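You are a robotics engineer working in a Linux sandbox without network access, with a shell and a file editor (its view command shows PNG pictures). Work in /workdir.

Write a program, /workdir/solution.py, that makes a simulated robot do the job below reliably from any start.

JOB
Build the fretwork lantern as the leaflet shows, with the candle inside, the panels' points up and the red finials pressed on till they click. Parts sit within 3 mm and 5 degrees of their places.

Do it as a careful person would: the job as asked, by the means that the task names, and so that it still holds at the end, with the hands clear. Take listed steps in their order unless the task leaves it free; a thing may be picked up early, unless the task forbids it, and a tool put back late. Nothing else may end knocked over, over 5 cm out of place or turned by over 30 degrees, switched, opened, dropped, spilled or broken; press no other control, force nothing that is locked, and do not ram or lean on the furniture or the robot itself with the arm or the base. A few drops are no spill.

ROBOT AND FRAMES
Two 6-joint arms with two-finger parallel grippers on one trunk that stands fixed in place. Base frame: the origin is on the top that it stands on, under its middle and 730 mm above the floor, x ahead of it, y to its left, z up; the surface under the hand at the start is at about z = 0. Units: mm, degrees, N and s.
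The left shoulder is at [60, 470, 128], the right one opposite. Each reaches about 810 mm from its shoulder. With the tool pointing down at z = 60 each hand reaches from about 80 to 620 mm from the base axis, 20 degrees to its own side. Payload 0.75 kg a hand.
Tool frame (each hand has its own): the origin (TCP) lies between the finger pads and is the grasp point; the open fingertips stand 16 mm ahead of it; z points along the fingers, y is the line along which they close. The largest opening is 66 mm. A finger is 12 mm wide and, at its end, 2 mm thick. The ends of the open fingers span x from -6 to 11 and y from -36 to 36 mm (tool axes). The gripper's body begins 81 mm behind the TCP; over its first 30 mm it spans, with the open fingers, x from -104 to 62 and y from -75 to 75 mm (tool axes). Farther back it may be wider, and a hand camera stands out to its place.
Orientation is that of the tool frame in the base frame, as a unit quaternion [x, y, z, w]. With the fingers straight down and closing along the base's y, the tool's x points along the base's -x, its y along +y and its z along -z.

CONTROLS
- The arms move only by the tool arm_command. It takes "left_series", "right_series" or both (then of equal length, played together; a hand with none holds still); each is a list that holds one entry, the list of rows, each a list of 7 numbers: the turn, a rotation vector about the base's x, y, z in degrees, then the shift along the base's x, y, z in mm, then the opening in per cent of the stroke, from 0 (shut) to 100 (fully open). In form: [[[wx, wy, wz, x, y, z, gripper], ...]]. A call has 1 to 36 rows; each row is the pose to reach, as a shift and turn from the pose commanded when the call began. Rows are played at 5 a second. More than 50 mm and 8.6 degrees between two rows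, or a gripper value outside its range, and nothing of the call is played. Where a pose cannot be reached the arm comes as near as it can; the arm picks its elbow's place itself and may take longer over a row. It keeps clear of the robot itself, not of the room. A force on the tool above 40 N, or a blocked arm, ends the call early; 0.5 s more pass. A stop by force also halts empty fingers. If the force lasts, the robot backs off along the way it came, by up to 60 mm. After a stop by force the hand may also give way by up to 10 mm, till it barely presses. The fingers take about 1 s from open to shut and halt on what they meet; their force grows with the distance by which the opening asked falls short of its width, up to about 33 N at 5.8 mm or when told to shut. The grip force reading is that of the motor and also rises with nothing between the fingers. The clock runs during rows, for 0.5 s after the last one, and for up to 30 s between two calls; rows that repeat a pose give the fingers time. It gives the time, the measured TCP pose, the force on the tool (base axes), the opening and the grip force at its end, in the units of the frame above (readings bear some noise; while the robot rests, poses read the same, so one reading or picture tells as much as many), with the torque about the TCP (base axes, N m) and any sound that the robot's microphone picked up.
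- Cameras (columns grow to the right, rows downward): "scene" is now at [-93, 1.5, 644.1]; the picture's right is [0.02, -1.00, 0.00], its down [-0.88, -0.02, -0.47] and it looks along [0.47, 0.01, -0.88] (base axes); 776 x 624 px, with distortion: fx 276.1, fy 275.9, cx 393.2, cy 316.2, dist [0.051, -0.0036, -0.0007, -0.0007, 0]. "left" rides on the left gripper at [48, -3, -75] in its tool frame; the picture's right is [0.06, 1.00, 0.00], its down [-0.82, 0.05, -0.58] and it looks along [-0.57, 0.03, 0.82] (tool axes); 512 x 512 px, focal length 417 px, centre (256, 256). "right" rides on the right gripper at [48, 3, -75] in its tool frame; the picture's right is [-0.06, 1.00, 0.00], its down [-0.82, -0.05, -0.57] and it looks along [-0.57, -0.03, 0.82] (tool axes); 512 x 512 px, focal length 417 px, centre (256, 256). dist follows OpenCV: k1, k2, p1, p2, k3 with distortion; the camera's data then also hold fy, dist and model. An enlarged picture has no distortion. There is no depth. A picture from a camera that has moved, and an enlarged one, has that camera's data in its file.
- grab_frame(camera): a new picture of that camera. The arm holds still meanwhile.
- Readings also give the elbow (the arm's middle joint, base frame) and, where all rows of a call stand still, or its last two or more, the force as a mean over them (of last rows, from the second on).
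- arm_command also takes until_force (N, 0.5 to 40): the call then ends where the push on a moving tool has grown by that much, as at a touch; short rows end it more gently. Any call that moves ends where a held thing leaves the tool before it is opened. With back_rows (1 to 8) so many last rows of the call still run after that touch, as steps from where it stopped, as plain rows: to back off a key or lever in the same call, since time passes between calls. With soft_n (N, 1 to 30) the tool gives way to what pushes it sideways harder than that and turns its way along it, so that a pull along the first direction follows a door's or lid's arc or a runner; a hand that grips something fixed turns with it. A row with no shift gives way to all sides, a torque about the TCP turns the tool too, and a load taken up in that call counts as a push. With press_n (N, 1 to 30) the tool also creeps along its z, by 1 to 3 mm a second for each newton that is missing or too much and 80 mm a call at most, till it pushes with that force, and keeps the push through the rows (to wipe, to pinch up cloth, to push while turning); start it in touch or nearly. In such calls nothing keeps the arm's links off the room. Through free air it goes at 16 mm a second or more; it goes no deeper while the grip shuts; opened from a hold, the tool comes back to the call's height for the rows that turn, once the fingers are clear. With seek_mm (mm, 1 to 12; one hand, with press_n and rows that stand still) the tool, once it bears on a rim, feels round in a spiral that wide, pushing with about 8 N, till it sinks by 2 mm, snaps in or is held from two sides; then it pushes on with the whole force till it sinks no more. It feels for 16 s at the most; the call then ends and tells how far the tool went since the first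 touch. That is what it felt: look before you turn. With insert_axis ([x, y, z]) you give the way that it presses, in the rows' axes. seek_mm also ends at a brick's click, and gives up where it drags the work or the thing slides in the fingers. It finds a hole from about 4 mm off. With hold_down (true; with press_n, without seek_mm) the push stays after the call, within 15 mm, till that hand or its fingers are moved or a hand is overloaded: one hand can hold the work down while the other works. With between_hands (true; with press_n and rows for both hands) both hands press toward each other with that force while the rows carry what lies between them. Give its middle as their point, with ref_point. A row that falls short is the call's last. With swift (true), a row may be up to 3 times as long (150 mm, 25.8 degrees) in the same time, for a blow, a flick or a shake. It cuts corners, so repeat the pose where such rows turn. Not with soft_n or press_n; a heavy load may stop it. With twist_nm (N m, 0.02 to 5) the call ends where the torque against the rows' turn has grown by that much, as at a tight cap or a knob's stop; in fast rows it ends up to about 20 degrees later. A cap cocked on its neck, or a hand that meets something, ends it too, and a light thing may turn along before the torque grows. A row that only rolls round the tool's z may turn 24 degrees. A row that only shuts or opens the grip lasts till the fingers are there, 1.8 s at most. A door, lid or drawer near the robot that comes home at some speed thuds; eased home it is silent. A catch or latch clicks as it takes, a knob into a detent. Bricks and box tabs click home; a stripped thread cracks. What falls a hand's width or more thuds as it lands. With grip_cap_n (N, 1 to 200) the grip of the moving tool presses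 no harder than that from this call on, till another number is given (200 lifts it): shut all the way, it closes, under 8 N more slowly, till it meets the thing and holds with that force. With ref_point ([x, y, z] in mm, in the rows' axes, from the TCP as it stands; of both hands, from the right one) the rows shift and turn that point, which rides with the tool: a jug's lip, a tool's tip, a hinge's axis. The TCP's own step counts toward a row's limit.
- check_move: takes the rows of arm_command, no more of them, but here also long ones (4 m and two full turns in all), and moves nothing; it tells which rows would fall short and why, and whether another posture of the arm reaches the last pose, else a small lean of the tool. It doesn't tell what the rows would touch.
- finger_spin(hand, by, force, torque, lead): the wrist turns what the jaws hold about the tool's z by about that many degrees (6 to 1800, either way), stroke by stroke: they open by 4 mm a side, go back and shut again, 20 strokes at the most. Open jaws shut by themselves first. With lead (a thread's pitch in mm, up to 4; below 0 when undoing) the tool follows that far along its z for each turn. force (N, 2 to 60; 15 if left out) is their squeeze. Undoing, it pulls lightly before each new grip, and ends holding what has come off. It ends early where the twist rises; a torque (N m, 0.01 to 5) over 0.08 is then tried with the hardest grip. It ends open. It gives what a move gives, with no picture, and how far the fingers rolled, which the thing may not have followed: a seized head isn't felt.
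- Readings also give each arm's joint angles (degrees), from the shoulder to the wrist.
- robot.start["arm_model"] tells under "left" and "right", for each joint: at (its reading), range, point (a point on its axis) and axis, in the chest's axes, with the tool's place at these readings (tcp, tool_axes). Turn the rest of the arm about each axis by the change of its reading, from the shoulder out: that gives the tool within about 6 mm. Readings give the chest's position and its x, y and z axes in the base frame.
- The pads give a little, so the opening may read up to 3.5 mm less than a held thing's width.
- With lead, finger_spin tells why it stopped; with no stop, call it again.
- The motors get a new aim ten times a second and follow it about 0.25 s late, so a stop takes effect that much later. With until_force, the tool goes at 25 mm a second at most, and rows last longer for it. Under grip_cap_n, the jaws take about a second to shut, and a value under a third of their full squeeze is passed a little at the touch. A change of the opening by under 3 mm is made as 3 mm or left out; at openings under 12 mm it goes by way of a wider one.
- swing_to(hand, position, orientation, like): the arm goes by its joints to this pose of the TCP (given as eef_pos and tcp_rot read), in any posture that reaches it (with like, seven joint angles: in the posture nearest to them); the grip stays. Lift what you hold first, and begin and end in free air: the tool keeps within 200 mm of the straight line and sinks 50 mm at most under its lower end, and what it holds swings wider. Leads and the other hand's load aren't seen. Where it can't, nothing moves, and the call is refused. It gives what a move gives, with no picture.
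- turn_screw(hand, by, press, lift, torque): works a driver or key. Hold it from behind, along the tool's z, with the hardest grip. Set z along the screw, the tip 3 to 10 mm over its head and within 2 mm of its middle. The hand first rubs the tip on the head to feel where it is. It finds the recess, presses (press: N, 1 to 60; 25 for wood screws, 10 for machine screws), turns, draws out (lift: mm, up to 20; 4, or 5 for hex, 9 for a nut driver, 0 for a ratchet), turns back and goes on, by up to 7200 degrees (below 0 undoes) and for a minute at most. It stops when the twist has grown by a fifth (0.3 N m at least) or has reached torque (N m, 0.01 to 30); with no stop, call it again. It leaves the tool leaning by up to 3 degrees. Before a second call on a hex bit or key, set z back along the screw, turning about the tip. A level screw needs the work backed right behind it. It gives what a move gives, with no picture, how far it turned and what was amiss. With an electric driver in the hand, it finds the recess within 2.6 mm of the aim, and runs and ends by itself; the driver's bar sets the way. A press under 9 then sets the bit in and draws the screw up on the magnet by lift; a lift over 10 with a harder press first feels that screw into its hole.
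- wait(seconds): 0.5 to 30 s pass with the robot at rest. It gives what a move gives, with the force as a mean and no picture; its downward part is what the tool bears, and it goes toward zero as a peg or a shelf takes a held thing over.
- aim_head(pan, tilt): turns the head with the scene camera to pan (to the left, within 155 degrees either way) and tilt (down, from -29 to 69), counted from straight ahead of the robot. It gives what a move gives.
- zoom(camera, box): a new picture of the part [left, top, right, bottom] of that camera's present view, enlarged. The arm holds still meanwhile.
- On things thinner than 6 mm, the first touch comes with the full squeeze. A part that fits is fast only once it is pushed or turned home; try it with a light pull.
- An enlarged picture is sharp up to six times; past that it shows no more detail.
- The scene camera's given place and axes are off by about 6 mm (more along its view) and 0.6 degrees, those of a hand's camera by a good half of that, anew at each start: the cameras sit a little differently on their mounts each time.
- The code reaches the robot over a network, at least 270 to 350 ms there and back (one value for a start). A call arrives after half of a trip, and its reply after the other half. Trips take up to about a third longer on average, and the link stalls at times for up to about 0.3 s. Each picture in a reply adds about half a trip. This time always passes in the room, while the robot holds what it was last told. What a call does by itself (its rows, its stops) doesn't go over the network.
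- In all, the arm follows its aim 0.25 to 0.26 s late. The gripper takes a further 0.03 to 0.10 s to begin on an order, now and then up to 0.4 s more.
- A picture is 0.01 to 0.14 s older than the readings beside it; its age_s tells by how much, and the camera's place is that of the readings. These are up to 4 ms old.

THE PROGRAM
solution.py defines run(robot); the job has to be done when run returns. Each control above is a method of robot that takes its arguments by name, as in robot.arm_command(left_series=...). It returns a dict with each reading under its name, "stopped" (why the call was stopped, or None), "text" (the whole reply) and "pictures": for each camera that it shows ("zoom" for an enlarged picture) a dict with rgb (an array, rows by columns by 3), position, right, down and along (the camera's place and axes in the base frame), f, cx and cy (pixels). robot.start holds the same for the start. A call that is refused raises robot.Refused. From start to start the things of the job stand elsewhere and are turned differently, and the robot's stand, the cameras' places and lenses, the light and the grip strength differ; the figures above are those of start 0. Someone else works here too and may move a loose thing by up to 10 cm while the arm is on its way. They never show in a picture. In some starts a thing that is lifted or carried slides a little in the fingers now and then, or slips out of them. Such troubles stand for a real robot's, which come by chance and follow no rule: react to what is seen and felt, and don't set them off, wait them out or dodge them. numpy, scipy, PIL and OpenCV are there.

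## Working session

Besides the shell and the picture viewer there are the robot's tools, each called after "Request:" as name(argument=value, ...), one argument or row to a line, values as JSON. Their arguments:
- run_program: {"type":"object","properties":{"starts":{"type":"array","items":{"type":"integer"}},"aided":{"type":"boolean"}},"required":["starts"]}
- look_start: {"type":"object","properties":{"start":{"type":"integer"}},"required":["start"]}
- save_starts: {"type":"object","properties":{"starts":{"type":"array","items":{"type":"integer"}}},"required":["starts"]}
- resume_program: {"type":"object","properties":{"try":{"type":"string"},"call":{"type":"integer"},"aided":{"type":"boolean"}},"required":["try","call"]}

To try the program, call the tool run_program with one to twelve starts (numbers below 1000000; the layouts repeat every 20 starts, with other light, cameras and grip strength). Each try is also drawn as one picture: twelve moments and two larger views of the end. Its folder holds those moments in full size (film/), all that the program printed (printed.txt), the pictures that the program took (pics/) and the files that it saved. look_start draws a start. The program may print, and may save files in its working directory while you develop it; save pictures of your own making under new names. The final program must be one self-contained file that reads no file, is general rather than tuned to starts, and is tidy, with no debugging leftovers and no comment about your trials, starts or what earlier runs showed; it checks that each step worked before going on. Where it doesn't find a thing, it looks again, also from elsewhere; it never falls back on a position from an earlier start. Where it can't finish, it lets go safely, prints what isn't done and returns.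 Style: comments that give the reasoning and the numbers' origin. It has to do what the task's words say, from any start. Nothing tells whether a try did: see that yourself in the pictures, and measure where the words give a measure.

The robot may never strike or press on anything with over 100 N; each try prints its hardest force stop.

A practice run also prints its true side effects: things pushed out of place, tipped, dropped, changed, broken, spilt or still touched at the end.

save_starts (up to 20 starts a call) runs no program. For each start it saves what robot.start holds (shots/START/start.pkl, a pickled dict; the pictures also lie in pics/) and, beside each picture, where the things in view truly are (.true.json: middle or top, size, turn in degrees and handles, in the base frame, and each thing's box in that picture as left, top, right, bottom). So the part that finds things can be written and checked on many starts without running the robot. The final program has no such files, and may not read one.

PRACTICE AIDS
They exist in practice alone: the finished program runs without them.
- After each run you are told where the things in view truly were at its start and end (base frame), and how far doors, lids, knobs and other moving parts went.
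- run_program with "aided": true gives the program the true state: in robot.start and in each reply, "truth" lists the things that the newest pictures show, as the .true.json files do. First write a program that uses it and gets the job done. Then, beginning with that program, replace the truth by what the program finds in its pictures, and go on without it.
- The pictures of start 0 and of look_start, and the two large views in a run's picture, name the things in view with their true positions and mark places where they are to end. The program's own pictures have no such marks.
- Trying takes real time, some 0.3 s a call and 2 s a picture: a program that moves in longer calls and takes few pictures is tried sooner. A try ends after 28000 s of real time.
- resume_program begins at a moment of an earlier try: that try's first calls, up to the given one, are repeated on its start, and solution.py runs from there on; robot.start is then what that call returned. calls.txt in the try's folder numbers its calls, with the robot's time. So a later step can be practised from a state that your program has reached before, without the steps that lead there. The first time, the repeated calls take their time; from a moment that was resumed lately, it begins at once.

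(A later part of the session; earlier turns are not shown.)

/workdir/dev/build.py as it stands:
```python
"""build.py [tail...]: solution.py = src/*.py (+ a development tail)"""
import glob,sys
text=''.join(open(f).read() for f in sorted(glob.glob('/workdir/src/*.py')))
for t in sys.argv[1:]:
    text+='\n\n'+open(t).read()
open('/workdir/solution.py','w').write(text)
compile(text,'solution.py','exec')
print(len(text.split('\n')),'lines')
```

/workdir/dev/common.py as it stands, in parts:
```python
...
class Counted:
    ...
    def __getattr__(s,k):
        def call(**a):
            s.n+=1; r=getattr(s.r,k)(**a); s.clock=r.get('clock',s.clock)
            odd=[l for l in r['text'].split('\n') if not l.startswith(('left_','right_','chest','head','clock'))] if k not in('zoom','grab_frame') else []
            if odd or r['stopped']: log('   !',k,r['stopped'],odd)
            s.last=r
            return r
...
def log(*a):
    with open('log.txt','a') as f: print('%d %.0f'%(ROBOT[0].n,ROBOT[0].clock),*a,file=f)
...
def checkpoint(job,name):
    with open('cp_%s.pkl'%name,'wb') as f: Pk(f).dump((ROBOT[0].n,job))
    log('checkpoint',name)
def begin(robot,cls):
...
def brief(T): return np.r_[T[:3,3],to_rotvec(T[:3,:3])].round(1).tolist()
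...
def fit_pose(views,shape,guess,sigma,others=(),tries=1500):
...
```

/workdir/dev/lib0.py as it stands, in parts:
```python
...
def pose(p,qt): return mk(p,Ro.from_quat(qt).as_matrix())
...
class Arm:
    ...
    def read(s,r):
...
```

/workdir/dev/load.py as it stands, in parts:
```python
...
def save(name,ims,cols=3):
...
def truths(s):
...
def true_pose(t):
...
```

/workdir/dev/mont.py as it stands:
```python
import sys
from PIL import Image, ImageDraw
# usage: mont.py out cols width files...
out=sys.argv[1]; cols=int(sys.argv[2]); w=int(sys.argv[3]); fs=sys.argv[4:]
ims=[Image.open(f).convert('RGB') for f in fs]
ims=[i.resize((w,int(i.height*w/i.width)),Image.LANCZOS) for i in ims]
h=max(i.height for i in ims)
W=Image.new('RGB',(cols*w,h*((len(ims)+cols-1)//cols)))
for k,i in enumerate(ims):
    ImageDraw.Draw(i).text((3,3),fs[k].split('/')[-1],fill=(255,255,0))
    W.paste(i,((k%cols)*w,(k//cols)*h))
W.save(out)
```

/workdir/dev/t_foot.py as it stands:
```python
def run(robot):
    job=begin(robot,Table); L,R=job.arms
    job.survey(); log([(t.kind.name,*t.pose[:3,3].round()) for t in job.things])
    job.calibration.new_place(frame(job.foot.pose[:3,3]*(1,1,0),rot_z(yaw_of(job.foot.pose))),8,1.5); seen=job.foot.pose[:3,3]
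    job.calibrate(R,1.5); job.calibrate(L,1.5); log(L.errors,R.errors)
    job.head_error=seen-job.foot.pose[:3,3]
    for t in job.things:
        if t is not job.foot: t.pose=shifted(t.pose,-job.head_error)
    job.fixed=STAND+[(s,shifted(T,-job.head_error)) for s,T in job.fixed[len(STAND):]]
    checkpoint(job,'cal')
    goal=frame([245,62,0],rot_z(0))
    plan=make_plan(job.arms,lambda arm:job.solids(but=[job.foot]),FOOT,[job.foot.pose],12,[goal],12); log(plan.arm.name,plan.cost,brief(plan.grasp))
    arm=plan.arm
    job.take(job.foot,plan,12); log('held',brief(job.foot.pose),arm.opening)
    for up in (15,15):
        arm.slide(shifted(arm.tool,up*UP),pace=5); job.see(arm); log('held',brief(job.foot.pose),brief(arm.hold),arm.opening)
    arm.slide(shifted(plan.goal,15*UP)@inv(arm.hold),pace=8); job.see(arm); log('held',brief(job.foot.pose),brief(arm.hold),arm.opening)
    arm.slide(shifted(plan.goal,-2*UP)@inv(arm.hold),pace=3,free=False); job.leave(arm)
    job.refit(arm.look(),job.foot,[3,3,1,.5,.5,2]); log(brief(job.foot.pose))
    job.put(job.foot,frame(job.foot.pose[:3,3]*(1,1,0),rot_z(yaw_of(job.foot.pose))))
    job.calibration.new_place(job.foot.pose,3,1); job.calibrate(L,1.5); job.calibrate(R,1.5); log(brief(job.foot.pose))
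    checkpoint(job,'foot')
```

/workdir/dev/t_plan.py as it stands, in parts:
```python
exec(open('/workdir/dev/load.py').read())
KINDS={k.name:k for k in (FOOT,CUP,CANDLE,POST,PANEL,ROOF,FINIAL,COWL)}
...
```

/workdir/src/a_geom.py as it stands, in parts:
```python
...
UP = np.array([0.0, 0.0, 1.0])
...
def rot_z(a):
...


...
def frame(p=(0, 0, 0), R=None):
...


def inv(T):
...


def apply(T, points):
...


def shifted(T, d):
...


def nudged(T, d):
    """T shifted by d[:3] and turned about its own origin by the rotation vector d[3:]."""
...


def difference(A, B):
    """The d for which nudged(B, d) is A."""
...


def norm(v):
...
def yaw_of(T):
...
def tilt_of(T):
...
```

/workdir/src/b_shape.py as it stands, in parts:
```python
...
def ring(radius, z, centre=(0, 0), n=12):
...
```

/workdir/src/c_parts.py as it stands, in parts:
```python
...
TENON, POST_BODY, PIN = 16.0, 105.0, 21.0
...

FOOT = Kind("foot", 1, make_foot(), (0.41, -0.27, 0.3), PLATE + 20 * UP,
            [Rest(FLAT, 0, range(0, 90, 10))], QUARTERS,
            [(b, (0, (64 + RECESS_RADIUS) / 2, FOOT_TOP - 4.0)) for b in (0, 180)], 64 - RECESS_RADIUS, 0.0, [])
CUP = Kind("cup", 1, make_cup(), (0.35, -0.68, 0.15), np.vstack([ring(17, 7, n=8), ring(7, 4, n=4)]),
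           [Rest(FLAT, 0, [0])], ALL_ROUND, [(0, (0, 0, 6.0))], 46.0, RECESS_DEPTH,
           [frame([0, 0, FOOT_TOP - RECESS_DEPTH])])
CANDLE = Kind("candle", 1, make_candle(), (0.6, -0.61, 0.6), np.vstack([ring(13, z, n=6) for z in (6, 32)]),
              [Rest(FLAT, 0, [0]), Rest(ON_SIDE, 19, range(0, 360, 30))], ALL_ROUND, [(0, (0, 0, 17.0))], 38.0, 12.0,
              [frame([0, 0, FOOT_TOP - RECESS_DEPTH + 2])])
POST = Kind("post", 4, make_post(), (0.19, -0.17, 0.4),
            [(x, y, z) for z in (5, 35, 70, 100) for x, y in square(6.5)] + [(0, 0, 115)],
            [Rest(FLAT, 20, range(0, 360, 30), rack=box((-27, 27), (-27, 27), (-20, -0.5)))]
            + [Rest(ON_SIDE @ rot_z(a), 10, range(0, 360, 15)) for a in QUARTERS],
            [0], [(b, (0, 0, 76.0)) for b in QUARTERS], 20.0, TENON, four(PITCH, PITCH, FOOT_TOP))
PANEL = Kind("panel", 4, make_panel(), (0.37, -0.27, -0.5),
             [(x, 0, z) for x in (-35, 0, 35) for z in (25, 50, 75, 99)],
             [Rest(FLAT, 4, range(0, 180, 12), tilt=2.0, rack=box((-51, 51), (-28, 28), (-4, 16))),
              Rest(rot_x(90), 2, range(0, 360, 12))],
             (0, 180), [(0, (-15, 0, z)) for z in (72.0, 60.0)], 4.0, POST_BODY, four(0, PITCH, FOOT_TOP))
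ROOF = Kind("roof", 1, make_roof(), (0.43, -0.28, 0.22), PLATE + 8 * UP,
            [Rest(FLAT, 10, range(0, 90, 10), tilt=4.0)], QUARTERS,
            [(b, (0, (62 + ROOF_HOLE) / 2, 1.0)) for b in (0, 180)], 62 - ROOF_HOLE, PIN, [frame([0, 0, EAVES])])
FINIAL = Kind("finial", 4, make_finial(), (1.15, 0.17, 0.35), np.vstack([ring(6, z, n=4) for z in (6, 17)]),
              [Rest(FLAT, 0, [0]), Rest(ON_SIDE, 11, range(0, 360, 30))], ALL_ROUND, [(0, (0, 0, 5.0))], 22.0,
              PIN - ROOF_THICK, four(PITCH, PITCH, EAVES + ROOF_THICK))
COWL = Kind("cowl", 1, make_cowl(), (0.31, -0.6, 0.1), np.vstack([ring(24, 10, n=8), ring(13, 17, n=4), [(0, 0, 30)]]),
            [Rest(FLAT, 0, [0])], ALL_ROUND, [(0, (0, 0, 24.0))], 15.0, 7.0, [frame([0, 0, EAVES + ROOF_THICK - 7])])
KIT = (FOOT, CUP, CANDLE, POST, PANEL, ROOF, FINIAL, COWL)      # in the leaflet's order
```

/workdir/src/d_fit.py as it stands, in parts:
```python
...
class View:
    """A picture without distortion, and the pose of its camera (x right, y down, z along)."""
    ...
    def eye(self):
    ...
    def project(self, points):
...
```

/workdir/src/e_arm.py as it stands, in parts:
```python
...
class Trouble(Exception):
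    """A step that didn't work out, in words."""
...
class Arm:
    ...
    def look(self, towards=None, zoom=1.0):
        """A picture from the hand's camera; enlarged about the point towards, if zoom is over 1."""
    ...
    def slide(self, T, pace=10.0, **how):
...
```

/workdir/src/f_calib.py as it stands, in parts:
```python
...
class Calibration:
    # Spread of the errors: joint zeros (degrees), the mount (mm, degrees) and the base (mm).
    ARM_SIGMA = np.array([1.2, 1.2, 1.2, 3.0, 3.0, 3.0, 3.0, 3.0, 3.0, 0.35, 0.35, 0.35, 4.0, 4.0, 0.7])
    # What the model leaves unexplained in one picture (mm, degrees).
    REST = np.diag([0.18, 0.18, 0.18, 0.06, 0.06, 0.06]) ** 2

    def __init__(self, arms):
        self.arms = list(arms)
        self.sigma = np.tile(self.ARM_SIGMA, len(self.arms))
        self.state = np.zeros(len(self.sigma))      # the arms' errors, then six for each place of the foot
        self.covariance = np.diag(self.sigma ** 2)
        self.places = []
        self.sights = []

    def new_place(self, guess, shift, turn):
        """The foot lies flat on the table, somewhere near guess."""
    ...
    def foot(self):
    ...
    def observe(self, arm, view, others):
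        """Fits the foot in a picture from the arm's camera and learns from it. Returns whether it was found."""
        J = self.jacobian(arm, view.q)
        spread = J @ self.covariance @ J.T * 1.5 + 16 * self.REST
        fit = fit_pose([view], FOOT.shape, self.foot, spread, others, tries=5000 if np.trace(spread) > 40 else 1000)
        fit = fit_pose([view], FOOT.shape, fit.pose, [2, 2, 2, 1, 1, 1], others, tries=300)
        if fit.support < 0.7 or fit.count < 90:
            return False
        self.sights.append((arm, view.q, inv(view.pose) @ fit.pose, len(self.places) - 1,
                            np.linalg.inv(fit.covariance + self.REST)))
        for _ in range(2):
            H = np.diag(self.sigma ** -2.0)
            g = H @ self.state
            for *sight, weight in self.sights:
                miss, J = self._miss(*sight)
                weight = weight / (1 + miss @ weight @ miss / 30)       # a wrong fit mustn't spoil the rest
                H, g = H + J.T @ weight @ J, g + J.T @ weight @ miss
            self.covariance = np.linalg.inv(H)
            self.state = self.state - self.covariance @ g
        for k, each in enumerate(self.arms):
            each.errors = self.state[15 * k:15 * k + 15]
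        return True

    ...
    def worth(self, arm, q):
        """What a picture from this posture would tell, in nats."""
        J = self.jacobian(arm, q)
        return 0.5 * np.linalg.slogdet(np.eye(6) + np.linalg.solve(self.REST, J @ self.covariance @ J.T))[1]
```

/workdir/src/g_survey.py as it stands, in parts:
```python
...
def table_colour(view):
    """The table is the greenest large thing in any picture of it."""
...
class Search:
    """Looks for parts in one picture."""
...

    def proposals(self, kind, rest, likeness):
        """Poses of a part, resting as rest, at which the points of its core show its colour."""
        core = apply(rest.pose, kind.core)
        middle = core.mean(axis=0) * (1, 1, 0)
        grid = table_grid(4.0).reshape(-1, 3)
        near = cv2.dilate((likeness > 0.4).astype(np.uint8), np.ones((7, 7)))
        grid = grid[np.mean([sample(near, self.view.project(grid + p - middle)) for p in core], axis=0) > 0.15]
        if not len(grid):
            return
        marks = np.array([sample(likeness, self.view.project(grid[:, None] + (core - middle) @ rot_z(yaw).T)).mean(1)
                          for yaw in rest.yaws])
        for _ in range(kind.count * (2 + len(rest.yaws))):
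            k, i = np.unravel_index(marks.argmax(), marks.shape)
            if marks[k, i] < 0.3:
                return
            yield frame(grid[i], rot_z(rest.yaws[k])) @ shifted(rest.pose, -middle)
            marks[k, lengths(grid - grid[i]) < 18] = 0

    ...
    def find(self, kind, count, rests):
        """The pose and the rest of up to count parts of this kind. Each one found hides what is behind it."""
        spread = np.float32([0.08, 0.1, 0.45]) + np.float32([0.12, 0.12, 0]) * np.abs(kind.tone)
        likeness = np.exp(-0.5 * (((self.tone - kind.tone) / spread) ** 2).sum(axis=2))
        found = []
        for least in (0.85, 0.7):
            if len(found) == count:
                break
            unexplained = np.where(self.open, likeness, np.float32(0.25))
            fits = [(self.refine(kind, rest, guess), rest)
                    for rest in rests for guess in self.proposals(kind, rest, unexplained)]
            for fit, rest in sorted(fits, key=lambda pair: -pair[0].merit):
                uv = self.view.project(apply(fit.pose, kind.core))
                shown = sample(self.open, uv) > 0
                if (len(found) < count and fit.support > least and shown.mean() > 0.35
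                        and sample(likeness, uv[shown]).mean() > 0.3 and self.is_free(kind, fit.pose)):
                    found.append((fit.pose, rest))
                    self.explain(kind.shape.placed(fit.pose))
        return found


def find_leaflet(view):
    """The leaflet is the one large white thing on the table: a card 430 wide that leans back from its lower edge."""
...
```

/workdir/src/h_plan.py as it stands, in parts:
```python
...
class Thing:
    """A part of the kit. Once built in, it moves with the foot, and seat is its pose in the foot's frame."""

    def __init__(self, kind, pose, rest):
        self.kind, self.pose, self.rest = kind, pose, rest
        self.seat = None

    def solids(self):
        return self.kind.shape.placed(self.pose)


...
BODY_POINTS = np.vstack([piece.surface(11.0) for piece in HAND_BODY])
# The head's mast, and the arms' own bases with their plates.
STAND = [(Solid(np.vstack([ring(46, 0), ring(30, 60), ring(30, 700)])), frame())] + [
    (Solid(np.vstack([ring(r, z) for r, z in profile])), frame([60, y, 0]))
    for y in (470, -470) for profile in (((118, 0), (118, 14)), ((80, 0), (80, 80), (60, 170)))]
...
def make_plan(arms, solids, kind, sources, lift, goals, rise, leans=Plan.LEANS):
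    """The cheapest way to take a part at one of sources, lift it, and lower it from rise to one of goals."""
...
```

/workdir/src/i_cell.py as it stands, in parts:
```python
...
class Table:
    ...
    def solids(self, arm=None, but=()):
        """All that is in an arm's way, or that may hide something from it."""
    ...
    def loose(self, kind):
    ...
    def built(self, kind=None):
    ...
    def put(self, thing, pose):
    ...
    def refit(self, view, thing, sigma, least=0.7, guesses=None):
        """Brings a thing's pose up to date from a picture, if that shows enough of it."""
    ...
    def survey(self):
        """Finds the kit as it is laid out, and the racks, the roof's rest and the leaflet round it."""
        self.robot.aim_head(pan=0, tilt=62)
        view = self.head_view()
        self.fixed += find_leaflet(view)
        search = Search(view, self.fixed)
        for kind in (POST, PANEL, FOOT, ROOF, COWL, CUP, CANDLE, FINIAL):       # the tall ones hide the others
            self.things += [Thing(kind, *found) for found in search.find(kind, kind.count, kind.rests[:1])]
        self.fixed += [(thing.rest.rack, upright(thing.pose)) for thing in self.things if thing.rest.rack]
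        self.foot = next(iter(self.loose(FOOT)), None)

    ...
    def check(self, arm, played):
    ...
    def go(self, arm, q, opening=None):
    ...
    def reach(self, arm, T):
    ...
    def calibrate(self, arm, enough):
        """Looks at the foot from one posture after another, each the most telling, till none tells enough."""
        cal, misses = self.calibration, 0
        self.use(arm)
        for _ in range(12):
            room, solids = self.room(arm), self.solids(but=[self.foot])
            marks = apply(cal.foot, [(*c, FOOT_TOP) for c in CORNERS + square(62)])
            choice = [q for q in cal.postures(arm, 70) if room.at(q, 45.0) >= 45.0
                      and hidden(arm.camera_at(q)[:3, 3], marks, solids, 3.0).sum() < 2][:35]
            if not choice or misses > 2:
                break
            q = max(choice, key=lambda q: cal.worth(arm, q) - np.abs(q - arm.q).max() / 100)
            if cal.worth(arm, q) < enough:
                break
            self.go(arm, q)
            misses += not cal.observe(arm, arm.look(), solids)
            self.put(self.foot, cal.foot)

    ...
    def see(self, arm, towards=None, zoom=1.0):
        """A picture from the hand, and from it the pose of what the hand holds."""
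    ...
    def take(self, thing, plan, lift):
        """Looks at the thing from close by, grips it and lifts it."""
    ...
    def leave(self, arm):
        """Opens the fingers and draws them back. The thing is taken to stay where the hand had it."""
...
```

```bash
cd /workdir && cat >> dev/load.py <<'E'
def ov(path):
    d=pickle.load(open(path,'rb')); d['rgb']=cv2.imdecode(d['rgb'],1); return View(d)
E
python3 - <<'E'
exec(open('dev/load.py').read())
v=ov('runs/020_start0/ov12.pkl'); print(table_colour(v)); S=Search(v,find_leaflet(v))
for kind in (POST,PANEL,FOOT,ROOF,COWL,CUP,CANDLE,FINIAL):
    f=S.find(kind,kind.count,kind.rests[:1])
    print(kind.name,[(*T[:3,3].round().tolist(),round(yaw_of(T)),round(tilt_of(T))) for T,_ in f])
for t in truths(0):
    kind={k.name:k for k in KIT}[t['name'].split()[-1]]
    T=shifted(true_pose(t),[-5,2,2]); f=fit_pose([v],kind.shape,T,kind.rests[0].sigma,[])
    print(kind.name,round(f.support,2),np.median([S.tone[int(b),int(a)] for a,b in v.project(apply(f.pose,kind.core))],axis=0),kind.tone)
save('/tmp/m.png',cv2.resize(v.rgb,None,fx=.4,fy=.4,interpolation=cv2.INTER_AREA))
E
```

```text
[136.   160.79 145.22]
post [(168.0, 339.0, 22.0, 0, 0), (168.0, 175.0, 23.0, 0, 0), (168.0, 285.0, 22.0, 91, 0), (168.0, 230.0, 23.0, -90, 0)]
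panel [(300.0, 273.0, 6.0, 0, 2), (303.0, 224.0, 4.0, 180, 3), (298.0, 171.0, 7.0, 0, 2), (304.0, 327.0, 3.0, -1, 2)]
foot [(214.0, 24.0, 7.0, 78, 0)]
roof [(341.0, -156.0, 20.0, 0, 1)]
cowl [(32.0, -319.0, 5.0, 0, 0)]
cup [(427.0, -289.0, 3.0, 0, 0)]
candle [(155.0, -103.0, 3.0, 0, 0)]
finial [(342.0, -360.0, -2.0, 0, 0), (384.0, 100.0, -2.0, 0, 0), (247.0, -116.0, -1.0, 0, 0), (362.0, 47.0, -1.0, 0, 0)]
foot 0.99 [ 0.49 -0.29  0.34] [ 0.41 -0.27  0.3 ]
post 0.89 [ 0.27 -0.21  0.26] [ 0.19 -0.17  0.4 ]
panel 0.81 [ 0.42 -0.36 -0.11] [ 0.37 -0.27 -0.5 ]
post 0.9 [ 0.26 -0.17  0.34] [ 0.19 -0.17  0.4 ]
panel 0.78 [ 0.43 -0.33 -0.36] [ 0.37 -0.27 -0.5 ]
post 0.87 [ 0.25 -0.16  0.41] [ 0.19 -0.17  0.4 ]
panel 0.82 [ 0.41 -0.3  -0.4 ] [ 0.37 -0.27 -0.5 ]
post 0.87 [ 0.24 -0.16  0.44] [ 0.19 -0.17  0.4 ]
panel 0.85 [ 0.38 -0.28 -0.34] [ 0.37 -0.27 -0.5 ]
cup 0.88 [ 0.49 -0.84  0.01] [ 0.35 -0.68  0.15]
candle 0.92 [ 0.54 -0.57  0.6 ] [ 0.6  -0.61  0.6 ]
roof 0.97 [ 0.49 -0.3   0.35] [ 0.43 -0.28  0.22]
cowl 0.95 [ 0.37 -0.63  0.15] [ 0.31 -0.6   0.1 ]
finial 0.83 [1.25 0.18 0.37] [1.15 0.17 0.35]
finial 0.8 [1.23 0.18 0.42] [1.15 0.17 0.35]
finial 0.78 [1.21 0.18 0.43] [1.15 0.17 0.35]
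```

View /tmp/m.png

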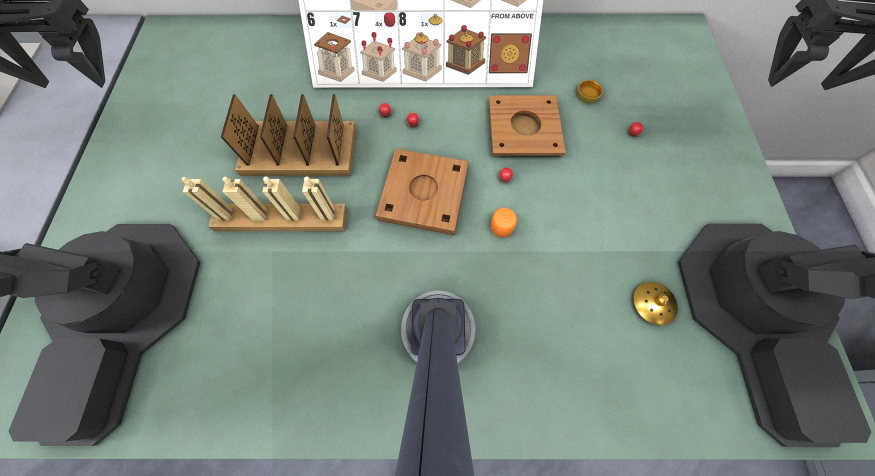

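```bash
cd /workdir && python3 - <<'E'
s=open('src/c_parts.py').read()
for a,b in (("(0.41, -0.27, 0.3)","(0.46, -0.28, 0.3)"),("(0.19, -0.17, 0.4)","(0.23, -0.17, 0.38)"),("(0.37, -0.27, -0.5)","(0.4, -0.29, -0.4)"),("(0.35, -0.68, 0.15)","(0.42, -0.76, 0.1)"),("(0.31, -0.6, 0.1)","(0.35, -0.62, 0.1)"),("(0.6, -0.61, 0.6)","(0.58, -0.6, 0.6)"),("(1.15, 0.17, 0.35)","(1.2, 0.17, 0.35)"),("(0.43, -0.28, 0.22)","(0.46, -0.28, 0.3)")):
    assert a in s; s=s.replace(a,b)
open('src/c_parts.py','w').write(s)
s=open('src/h_plan.py').read()
s=s.replace("ring(30, 60), ring(30, 700)]","ring(34, 60), ring(25, 450, (-110, 0))]").replace("# The head's mast, and","# The head's mast, which leans back, and")
open('src/h_plan.py','w').write(s)
s=open('src/i_cell.py').read()
s=s.replace('''        self.fixed += find_leaflet(view)
        search = Search(view, self.fixed)
''','''        leaflet = find_leaflet(view)
        search = Search(view, leaflet)
''').replace("self.fixed += [(thing.rest.rack","self.fixed += leaflet + [(thing.rest.rack")
open('src/i_cell.py','w').write(s)
s=open('dev/common.py').read()
s=s.replace("'chest','head','clock'))]","'chest','head','clock','left joints allow','right joints allow'))]")
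open('dev/common.py','w').write(s)
s=open('dev/t_foot.py').read()
s=s.replace("log([(t.kind.name,*t.pose[:3,3].round()) for t in job.things])","log(len(job.things))")
open('dev/t_foot.py','w').write(s)
E
python3 dev/build.py dev/common.py dev/t_foot.py
```

```text
1470 lines
```

Request:
run_program(
  starts=[0],
)

```text
start 0: the program ran to its end; ended at 254 s after 107 calls; force stops 0; side effects: none; picture: runs/021_start0/film.png
truly, at the start (base frame, mm): lantern foot middle [220.0, 24.0, 11.0], turned 168.0 degrees; grooved post middle [173.0, 336.0, 75.0], turned 0.0 degrees; fretwork panel middle [303.0, 322.0, 56.0], turned 0.0 degrees; grooved post middle [173.0, 282.0, 75.0], turned 90.0 degrees; fretwork panel middle [303.0, 268.0, 56.0], turned 0.0 degrees; grooved post middle [173.0, 228.0, 75.0], turned -90.0 degrees; fretwork panel middle [303.0, 218.0, 56.0], turned 0.0 degrees; grooved post middle [173.0, 174.0, 75.0], turned 0.0 degrees; fretwork panel middle [303.0, 168.0, 56.0], turned 0.0 degrees; brass candle cup middle [429.0, -285.0, 7.0], turned 40.0 degrees; votive candle middle [160.0, -102.0, 20.0], turned -34.0 degrees; lantern roof middle [348.0, -155.0, 17.0], turned -90.0 degrees; brass cowl middle [40.0, -316.0, 20.0], turned -137.0 degrees; wooden finial middle [341.0, -352.0, 12.0], turned -132.0 degrees; wooden finial middle [384.0, 98.0, 12.0], turned -40.0 degrees; wooden finial middle [362.0, 46.0, 12.0], turned -123.0 degrees
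truly, at the end (base frame, mm): lantern foot middle [249.0, 64.0, 11.0], turned -180.0 degrees; grooved post middle [173.0, 336.0, 75.0], turned 0.0 degrees; fretwork panel middle [303.0, 322.0, 56.0], turned 0.0 degrees; grooved post middle [173.0, 282.0, 75.0], turned 90.0 degrees; fretwork panel middle [303.0, 268.0, 56.0], turned 0.0 degrees; grooved post middle [173.0, 228.0, 75.0], turned -90.0 degrees; fretwork panel middle [303.0, 218.0, 56.0], turned 0.0 degrees; grooved post middle [173.0, 174.0, 75.0], turned 0.0 degrees; fretwork panel middle [303.0, 168.0, 56.0], turned 0.0 degrees; brass candle cup middle [429.0, -285.0, 7.0], turned 40.0 degrees; votive candle middle [160.0, -102.0, 20.0], turned -34.0 degrees; lantern roof middle [348.0, -155.0, 17.0], turned -90.0 degrees; brass cowl middle [40.0, -316.0, 20.0], turned -137.0 degrees; wooden finial middle [341.0, -352.0, 12.0], turned -132.0 degrees; wooden finial middle [384.0, 98.0, 12.0], turned -40.0 degrees; wooden finial middle [362.0, 46.0, 12.0], turned -123.0 degrees
```

```bash
cd /workdir && cat runs/021_start0/log.txt | cut -c1-300; grep -c . runs/021_start0/fits.txt
```

```text
12 11 17
43 100 [ 0.08  0.26 -0.59  0.43  1.7  -0.39  2.96  0.73 -2.28  0.07 -0.14 -0.01 -0.46  0.26 -0.31] [0. 0. 0. 0. 0. 0. 0. 0. 0. 0. 0. 0. 0. 0. 0.]
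43 100 checkpoint cal
43 100 left 0.03251398089459321 [3.5, 43.7, 34.0, 0.0, 180.0, 0.0]
52 118 held [216.0, 23.2, 5.3, 0.6, 0.5, -101.1] 39.9
54 121 held [215.8, 23.9, 13.0, 0.9, 1.0, -101.1] [2.7, -44.1, 35.0, 1.2, 179.8, -0.6] 39.9
56 124 held [216.1, 23.3, 26.0, 0.9, 0.9, -101.1] [2.7, -44.1, 35.1, 1.3, 179.8, -0.8] 39.9
58 128 held [245.1, 60.4, 14.8, 0.0, -0.1, -89.9] [2.6, -44.1, 35.2, 1.3, 179.8, -0.8] 39.9
62 135 [244.7, 62.4, 0.4, 0.0, 0.1, -90.0]
107 254 [246.9, 64.5, -0.0, -0.0, 0.1, -89.3]
107 254 checkpoint foot
80
```

```bash
cd /workdir && head -12 runs/021_start0/fits.txt; echo; tail -32 runs/021_start0/fits.txt | awk 'NR%2==0' | cut -c1-70
```

```text
14 foot 0.25 212 moved [50.27 67.98  6.58  6.06 -7.79 -1.22] sd [0.38 0.96 1.36 0.86 1.15 0.57]
14 foot 0.27 214 moved [-1.11 -0.41 -2.29 -1.3  -0.46  0.58] sd [0.34 0.78 1.09 0.62 0.73 0.39]
16 foot 0.16 213 moved [29.89 65.53 17.1   7.89 -2.96 -0.15] sd [0.38 1.04 1.32 1.02 1.12 0.46]
16 foot 0.23 213 moved [ 0.27  1.45  0.87  0.02 -0.31  0.36] sd [0.28 0.82 0.93 0.76 0.75 0.37]
18 foot 0.23 249 moved [ 37.11  33.49 -15.54   2.81  -4.09   0.53] sd [0.36 0.66 1.36 0.7  1.02 0.36]
18 foot 0.22 249 moved [ 0.01  0.13 -0.22  0.09  0.03  0.03] sd [0.31 0.53 1.05 0.6  0.74 0.31]
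21 foot 1.00 233 moved [11.11 -7.59 -4.16 -0.47 -0.9   0.7 ] sd [0.12 0.17 0.34 0.3  0.36 0.09]
21 foot 1.00 233 moved [-0.    0.    0.    0.    0.01 -0.  ] sd [0.11 0.17 0.33 0.29 0.34 0.09]
23 foot 0.99 206 moved [-1.74  1.95  1.16 -0.33 -0.35 -0.05] sd [0.16 0.11 0.29 0.28 0.23 0.08]
23 foot 0.99 206 moved [ 0.03 -0.03  0.06 -0.08 -0.03  0.01] sd [0.16 0.12 0.29 0.3  0.23 0.09]
25 foot 1.00 229 moved [ 0.3  -1.63  0.45 -0.07 -0.08  0.07] sd [0.22 0.5  0.44 0.16 0.21 0.14]
25 foot 1.00 229 moved [ 0.   -0.01 -0.01  0.   -0.02  0.01] sd [0.24 0.54 0.47 0.18 0.22 0.14]

76 foot 1.00 183 moved [-0.   -0.01  0.01 -0.03  0.02  0.  ] sd [0.1  
78 foot 1.00 190 moved [ 0.02 -0.03  0.06 -0.07 -0.05  0.01] sd [0.13 
80 foot 0.97 249 moved [ 0.03  0.01  0.03  0.   -0.05  0.01] sd [0.33 
82 foot 1.00 182 moved [-0.04  0.01  0.08  0.01  0.11 -0.  ] sd [0.21 
85 foot 1.00 233 moved [-0.03 -0.09  0.12 -0.1   0.03 -0.01] sd [0.2  
87 foot 0.97 220 moved [-0.11  0.05 -0.05 -0.    0.04  0.03] sd [0.46 
89 foot 1.00 233 moved [-0.04 -0.02  0.01 -0.08  0.14  0.03] sd [0.14 
91 foot 0.98 233 moved [-0.   -0.01  0.    0.    0.02  0.  ] sd [0.13 
93 foot 0.98 233 moved [-0.02  0.08 -0.05  0.    0.02  0.01] sd [0.1  
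95 foot 1.00 233 moved [-0.04  0.02 -0.    0.07  0.14  0.01] sd [0.18 
97 foot 1.00 209 moved [-0.02 -0.01  0.03 -0.04  0.08  0.01] sd [0.12 
99 foot 0.98 249 moved [-0.12  0.16 -0.08  0.03  0.02 -0.01] sd [0.39 
101 foot 0.99 249 moved [-0.12  0.24 -0.12  0.01  0.01 -0.  ] sd [0.39
103 foot 0.99 249 moved [-0.01  0.09 -0.04  0.01 -0.   -0.01] sd [0.17
105 foot 0.96 249 moved [-0.03  0.11 -0.07  0.02  0.03  0.01] sd [0.2 
107 foot 0.98 237 moved [-0.04  0.1  -0.06  0.03  0.03  0.01] sd [0.18
```

```bash
cd /workdir && python3 dev/mont.py /tmp/m.png 3 400 runs/021_start0/fit/00{14,16,58}.jpg; python3 -c "
import pickle;print(pickle.load(open('dev/cal0.pkl','rb'))[1].round(1))"
```

```text
[-1.5 -0.2  0.3  5.2 -1.2 -0.4  2.2 -0.1 -0.1  0.4  0.5 -0.  -2.6 -5.2
  0.1]
```

View /tmp/m.png

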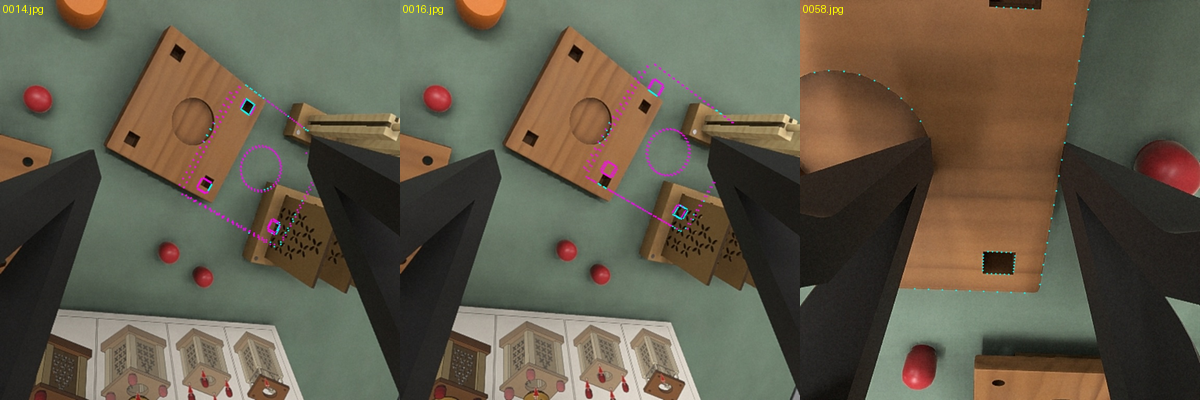

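```bash
cd /workdir && python3 - <<'E'
s=open('src/f_calib.py').read()
s=s.replace('''        fit = fit_pose([view], FOOT.shape, self.foot, spread, others, tries=5000 if np.trace(spread) > 40 else 1000)
''','''        guesses = [self.foot]
        if np.trace(spread[:2, :2]) > 60:       # too vague for the edges alone: begin where the foot's colour is
            gain = spread[:, :2] @ np.linalg.inv(spread[:2, :2] + 30 * np.eye(2))
            search = Search(view, [])
            shifts = [difference(T, self.foot)[:2] for T in search.proposals(FOOT, FOOT.rests[0], search.likeness(FOOT))]
            guesses += [nudged(self.foot, gain @ d) for d in shifts if d @ np.linalg.solve(spread[:2, :2], d) < 20]
            spread = spread - gain @ spread[:2]
        fit = max((fit_pose([view], FOOT.shape, guess, spread, others, tries=2500) for guess in guesses),
                  key=lambda fit: fit.merit)
''')
s=s.replace("np.linalg.solve(self.REST, J @ self.covariance @ J.T))[1]","np.linalg.solve(self.REST + self.SIGHT, J @ self.covariance @ J.T))[1]")
s=s.replace('''0.06, 0.06, 0.06]) ** 2
''','''0.06, 0.06, 0.06]) ** 2
    SIGHT = np.diag([0.15, 0.15, 0.3, 0.2, 0.2, 0.08]) ** 2     # and what a fit of the foot typically leaves open
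''')
s=s.replace("if fit.support < 0.7 or","if fit.support < 0.8 or")
open('src/f_calib.py','w').write(s)
s=open('src/g_survey.py').read()
s=s.replace('''        spread = np.float32([0.08, 0.1, 0.45]) + np.float32([0.12, 0.12, 0]) * np.abs(kind.tone)
        likeness = np.exp(-0.5 * (((self.tone - kind.tone) / spread) ** 2).sum(axis=2))
        found = []
''','''        likeness, found = self.likeness(kind), []
''').replace('''    def proposals(''','''    def likeness(self, kind):
        spread = np.float32([0.08, 0.1, 0.45]) + np.float32([0.12, 0.12, 0]) * np.abs(kind.tone)
        return np.exp(-0.5 * (((self.tone - kind.tone) / spread) ** 2).sum(axis=2))

    def proposals(''')
open('src/g_survey.py','w').write(s)
s=open('src/i_cell.py').read()
s=s.replace("for _ in range(12):","for _ in range(10):")
s=s.replace('''            q = max(choice, key=lambda q: cal.worth(arm, q) - np.abs(q - arm.q).max() / 100)
''','''            q = max(choice, key=lambda q: cal.worth(arm, q) - np.abs(q - arm.q).max() / 150)
''')
open('src/i_cell.py','w').write(s)
s=open('src/h_plan.py').read()
s=s.replace('''    """A part of the kit. Once built in, it moves with the foot, and seat is its pose in the foot's frame."""''','''    """A part of the kit. Once built in, it moves with the foot: seat is its pose in the foot's frame,
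    and place is what that should be."""''').replace("        self.seat = None\n","        self.seat = self.place = None\n")
open('src/h_plan.py','w').write(s)
E
cat > src/j_job.py <<'E'


# ----------------------------------------------------------------------------
# The job.
# ----------------------------------------------------------------------------
class Job(Table):
    GUIDES = {CANDLE: CUP, PANEL: POST, ROOF: POST, FINIAL: ROOF, COWL: ROOF}       # what each kind goes into
    HOVER = 6.0

    def guides(self, kind, place):
        return [g for g in self.built(self.GUIDES.get(kind, FOOT)) if norm(g.place[:2, 3] - place[:2, 3]) < 70]

    def mouth(self, kind, place):
        """A part's pose as it first touches its place, allowing for how the parts that guide it really stand."""
        T, guides = shifted(place, kind.entry * UP), self.guides(kind, place)
        if guides:
            points = np.array([[*(g.place if g.kind is POST else T)[:2, 3], T[2, 3]] for g in guides])
            moved = np.array([apply(g.seat @ inv(g.place), p) - p for g, p in zip(guides, points)])
            arms = points - T[:3, 3]
            turn = np.cross(arms, moved)[:, 2].sum() / ((arms ** 2).sum() + 1.0)
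            T = nudged(T, np.r_[moved.mean(axis=0)[:2], 0, 0, 0, np.degrees(turn)])
        return self.foot.pose @ T

    def watch(self, arm, place):
        """One picture tells how the hand holds its part, and how the lantern stands."""
        view = self.see(arm)
        self.refit(view, self.foot, [1.0, 1.0, 0.15, 0.05, 0.05, 0.7], least=0.6)
        return view

    def fit_in(self, arm, place, turn):
        """Lowers the held part into its place. The arm lands within about half a millimetre of its aim, which
        is all the play there is, so it touches down lightly, looks, and tries again with the miss taken out."""
        thing, kind, bias = arm.load, arm.load.kind, np.zeros(3)

        def tool_for(P, up):
            return shifted(P @ turn, up * UP + bias) @ inv(arm.hold)

        view = self.watch(arm, place)
        for guide in self.guides(kind, place):
            self.refit(view, guide, [0.4, 0.4, 0.2, 0.6, 0.6, 0.1 if guide.kind.round else 1.0])
        for attempt in range(12):
            self.check(arm, arm.slide(tool_for(self.mouth(kind, place), self.HOVER), pace=4))
            self.check(arm, arm.slide(tool_for(self.mouth(kind, place), -4.5), pace=1.5, free=False))
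            self.watch(arm, place)
            point = [0, 0, -TENON if kind is POST else 0]
            miss = apply(thing.pose, point) - apply(self.mouth(kind, place), point)
            log(kind.name, 'try', attempt, 'miss', miss, 'turn', difference(thing.pose, self.mouth(kind, place) @ turn)[3:], 'F', arm.reply[arm.name + '_wrist_force'])
            if miss[2] < -2.0:
                break
            bias[:2] -= 0.6 * np.clip(miss[:2], -2.5, 2.5)
            self.check(arm, arm.slide(shifted(arm.tool, self.HOVER * UP), pace=3, free=False))
        else:
            raise Trouble(f"the {kind.name} won't go into its place")
        bias[:] = 0
        for push in (3.0, 7.0, 12.0):
            self.check(arm, arm.slide(tool_for(self.foot.pose @ place, -push), pace=3, free=False))
            self.watch(arm, place)
            d = difference(thing.pose, self.foot.pose @ place @ turn)
            log(kind.name, 'push', push, d, 'F', arm.reply[arm.name + '_wrist_force'])
            if d[2] < 0.9:
                break

    def install(self, kind, place):
        rise = kind.entry + (PIN if kind is PANEL else 0) + 12
        options = []
        for thing in self.loose(kind):
            lift = 28 if thing.rest.rack else 12
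            plan = make_plan(self.arms, lambda arm: self.solids(but=[thing]), kind, [thing.pose], lift,
                             [self.foot.pose @ place], rise)
            if plan:
                options.append((plan.cost, thing, plan, lift))
        if not options:
            raise Trouble(f"neither arm can bring a {kind.name} to its place")
        _, thing, plan, lift = min(options, key=lambda option: option[0])
        arm, turn = plan.arm, inv(self.foot.pose @ place) @ plan.goal
        log(kind.name, 'plan', arm.name, round(plan.cost, 1), 'lean', round(180 - tilt_of(plan.grasp)), brief(thing.pose), brief(plan.goal))
        self.take(thing, plan, lift)
        log('hold', difference(arm.hold, inv(plan.grasp)), arm.opening)
        self.go(arm, self.reach(arm, shifted(self.mouth(kind, place) @ turn, 10 * UP) @ inv(arm.hold)))
        self.fit_in(arm, place, turn)
        self.leave(arm)
        thing.place, thing.pose = place, thing.pose @ inv(turn)
        thing.seat = inv(self.foot.pose) @ thing.pose
        view = self.watch(arm, place)
        found = self.refit(view, thing, [1, 1, 1, 1, 1, 0.1 if kind.round else 1])
        log(kind.name, 'left at', found, difference(thing.seat, place))
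E
cat > dev/t_foot.py <<'E'
def run(robot):
    job=begin(robot,Job); L,R=job.arms
    if not job.things:
        job.survey(); log(len(job.things))
        job.calibration.new_place(frame(job.foot.pose[:3,3]*(1,1,0),rot_z(yaw_of(job.foot.pose))),8,1.5); seen=job.foot.pose[:3,3]
        job.calibrate(R,1.); job.calibrate(L,1.); log(L.errors,R.errors)
        job.head_error=seen-job.foot.pose[:3,3]
        for t in job.things:
            if t is not job.foot: t.pose=shifted(t.pose,-job.head_error); t.pose[2,3]=t.pose[2,3] if t.kind is ROOF else t.rest.pose[2,3]
        job.fixed=STAND+[(s,shifted(T,-job.head_error)) for s,T in job.fixed[len(STAND):]]
        goal=frame([255,62,0],rot_z(30))
        plan=make_plan(job.arms,lambda arm:job.solids(but=[job.foot]),FOOT,[job.foot.pose],12,[goal],12); log(plan.arm.name,plan.cost,brief(plan.grasp))
        arm=plan.arm
        job.take(job.foot,plan,12)
        arm.slide(shifted(plan.goal,10*UP)@inv(arm.hold),pace=8)
        arm.slide(shifted(plan.goal,-2*UP)@inv(arm.hold),pace=3,free=False); job.leave(arm)
        job.refit(arm.look(),job.foot,[3,3,1,.5,.5,2]); log(brief(job.foot.pose))
        job.put(job.foot,frame(job.foot.pose[:3,3]*(1,1,0),rot_z(yaw_of(job.foot.pose))))
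        job.calibration.new_place(job.foot.pose,3,1); job.calibrate(L,1.); job.calibrate(R,1.); log(brief(job.foot.pose))
        checkpoint(job,'foot')
    for kind in KIT[1:5]:
        for k,place in enumerate(kind.seats):
            if not any(norm(t.place-place)<1e-6 for t in job.built(kind)):
                job.install(kind,place); checkpoint(job,kind.name+str(k))
E
python3 dev/build.py dev/common.py dev/t_foot.py
```

```text
1570 lines
```

Request:
run_program(
  starts=[0],
)

```text
start 0: the program crashed; ended at 783 s after 344 calls; force stops 0; side effects: lantern panel is still touched; picture: runs/022_start0/film.png
truly, at the start (base frame, mm): lantern foot middle [220.0, 24.0, 11.0], turned 168.0 degrees; grooved post middle [173.0, 336.0, 75.0], turned 0.0 degrees; fretwork panel middle [303.0, 322.0, 56.0], turned 0.0 degrees; grooved post middle [173.0, 282.0, 75.0], turned 90.0 degrees; fretwork panel middle [303.0, 268.0, 56.0], turned 0.0 degrees; grooved post middle [173.0, 228.0, 75.0], turned -90.0 degrees; fretwork panel middle [303.0, 218.0, 56.0], turned 0.0 degrees; grooved post middle [173.0, 174.0, 75.0], turned 0.0 degrees; fretwork panel middle [303.0, 168.0, 56.0], turned 0.0 degrees; brass candle cup middle [429.0, -285.0, 7.0], turned 40.0 degrees; votive candle middle [160.0, -102.0, 20.0], turned -34.0 degrees; lantern roof middle [348.0, -155.0, 17.0], turned -90.0 degrees; brass cowl middle [40.0, -316.0, 20.0], turned -137.0 degrees; wooden finial middle [341.0, -352.0, 12.0], turned -132.0 degrees; wooden finial middle [384.0, 98.0, 12.0], turned -40.0 degrees; wooden finial middle [362.0, 46.0, 12.0], turned -123.0 degrees
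truly, at the end (base frame, mm): lantern foot middle [258.0, 58.0, 11.0], turned -151.0 degrees; grooved post middle [276.0, 120.0, 77.0], turned 29.0 degrees; fretwork panel middle [299.0, 80.0, 74.0], turned -61.0 degrees; grooved post middle [195.0, 76.0, 77.0], turned 119.0 degrees; fretwork panel middle [237.0, 98.0, 74.0], turned -151.0 degrees; grooved post middle [321.0, 40.0, 77.0], turned -61.0 degrees; fretwork panel middle [218.0, 35.0, 74.0], turned -61.0 degrees; grooved post middle [241.0, -6.0, 77.0], turned -151.0 degrees; fretwork panel middle [273.0, 15.0, 185.0], turned 29.0 degrees; brass candle cup middle [258.0, 59.0, 24.0], turned 115.0 degrees; votive candle middle [259.0, 60.0, 40.0], turned -65.0 degrees; lantern roof middle [348.0, -155.0, 17.0], turned -90.0 degrees; brass cowl middle [40.0, -316.0, 20.0], turned -137.0 degrees; wooden finial middle [341.0, -352.0, 12.0], turned -132.0 degrees; wooden finial middle [384.0, 98.0, 12.0], turned -40.0 degrees; wooden finial middle [362.0, 46.0, 12.0], turned -123.0 degrees
Traceback (most recent call last):
  File "solution.py", line 1569, in run
    job.install(kind,place); checkpoint(job,kind.name+str(k))
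    ~~~~~~~~~~~^^^^^^^^^^^^
  File "solution.py", line 1478, in install
    self.fit_in(arm, place, turn)
    ~~~~~~~~~~~^^^^^^^^^^^^^^^^^^
  File "solution.py", line 1451, in fit_in
    raise Trouble(f"the {kind.name} won't go into its place")
<run_path>.Trouble: the panel won't go into its place
```

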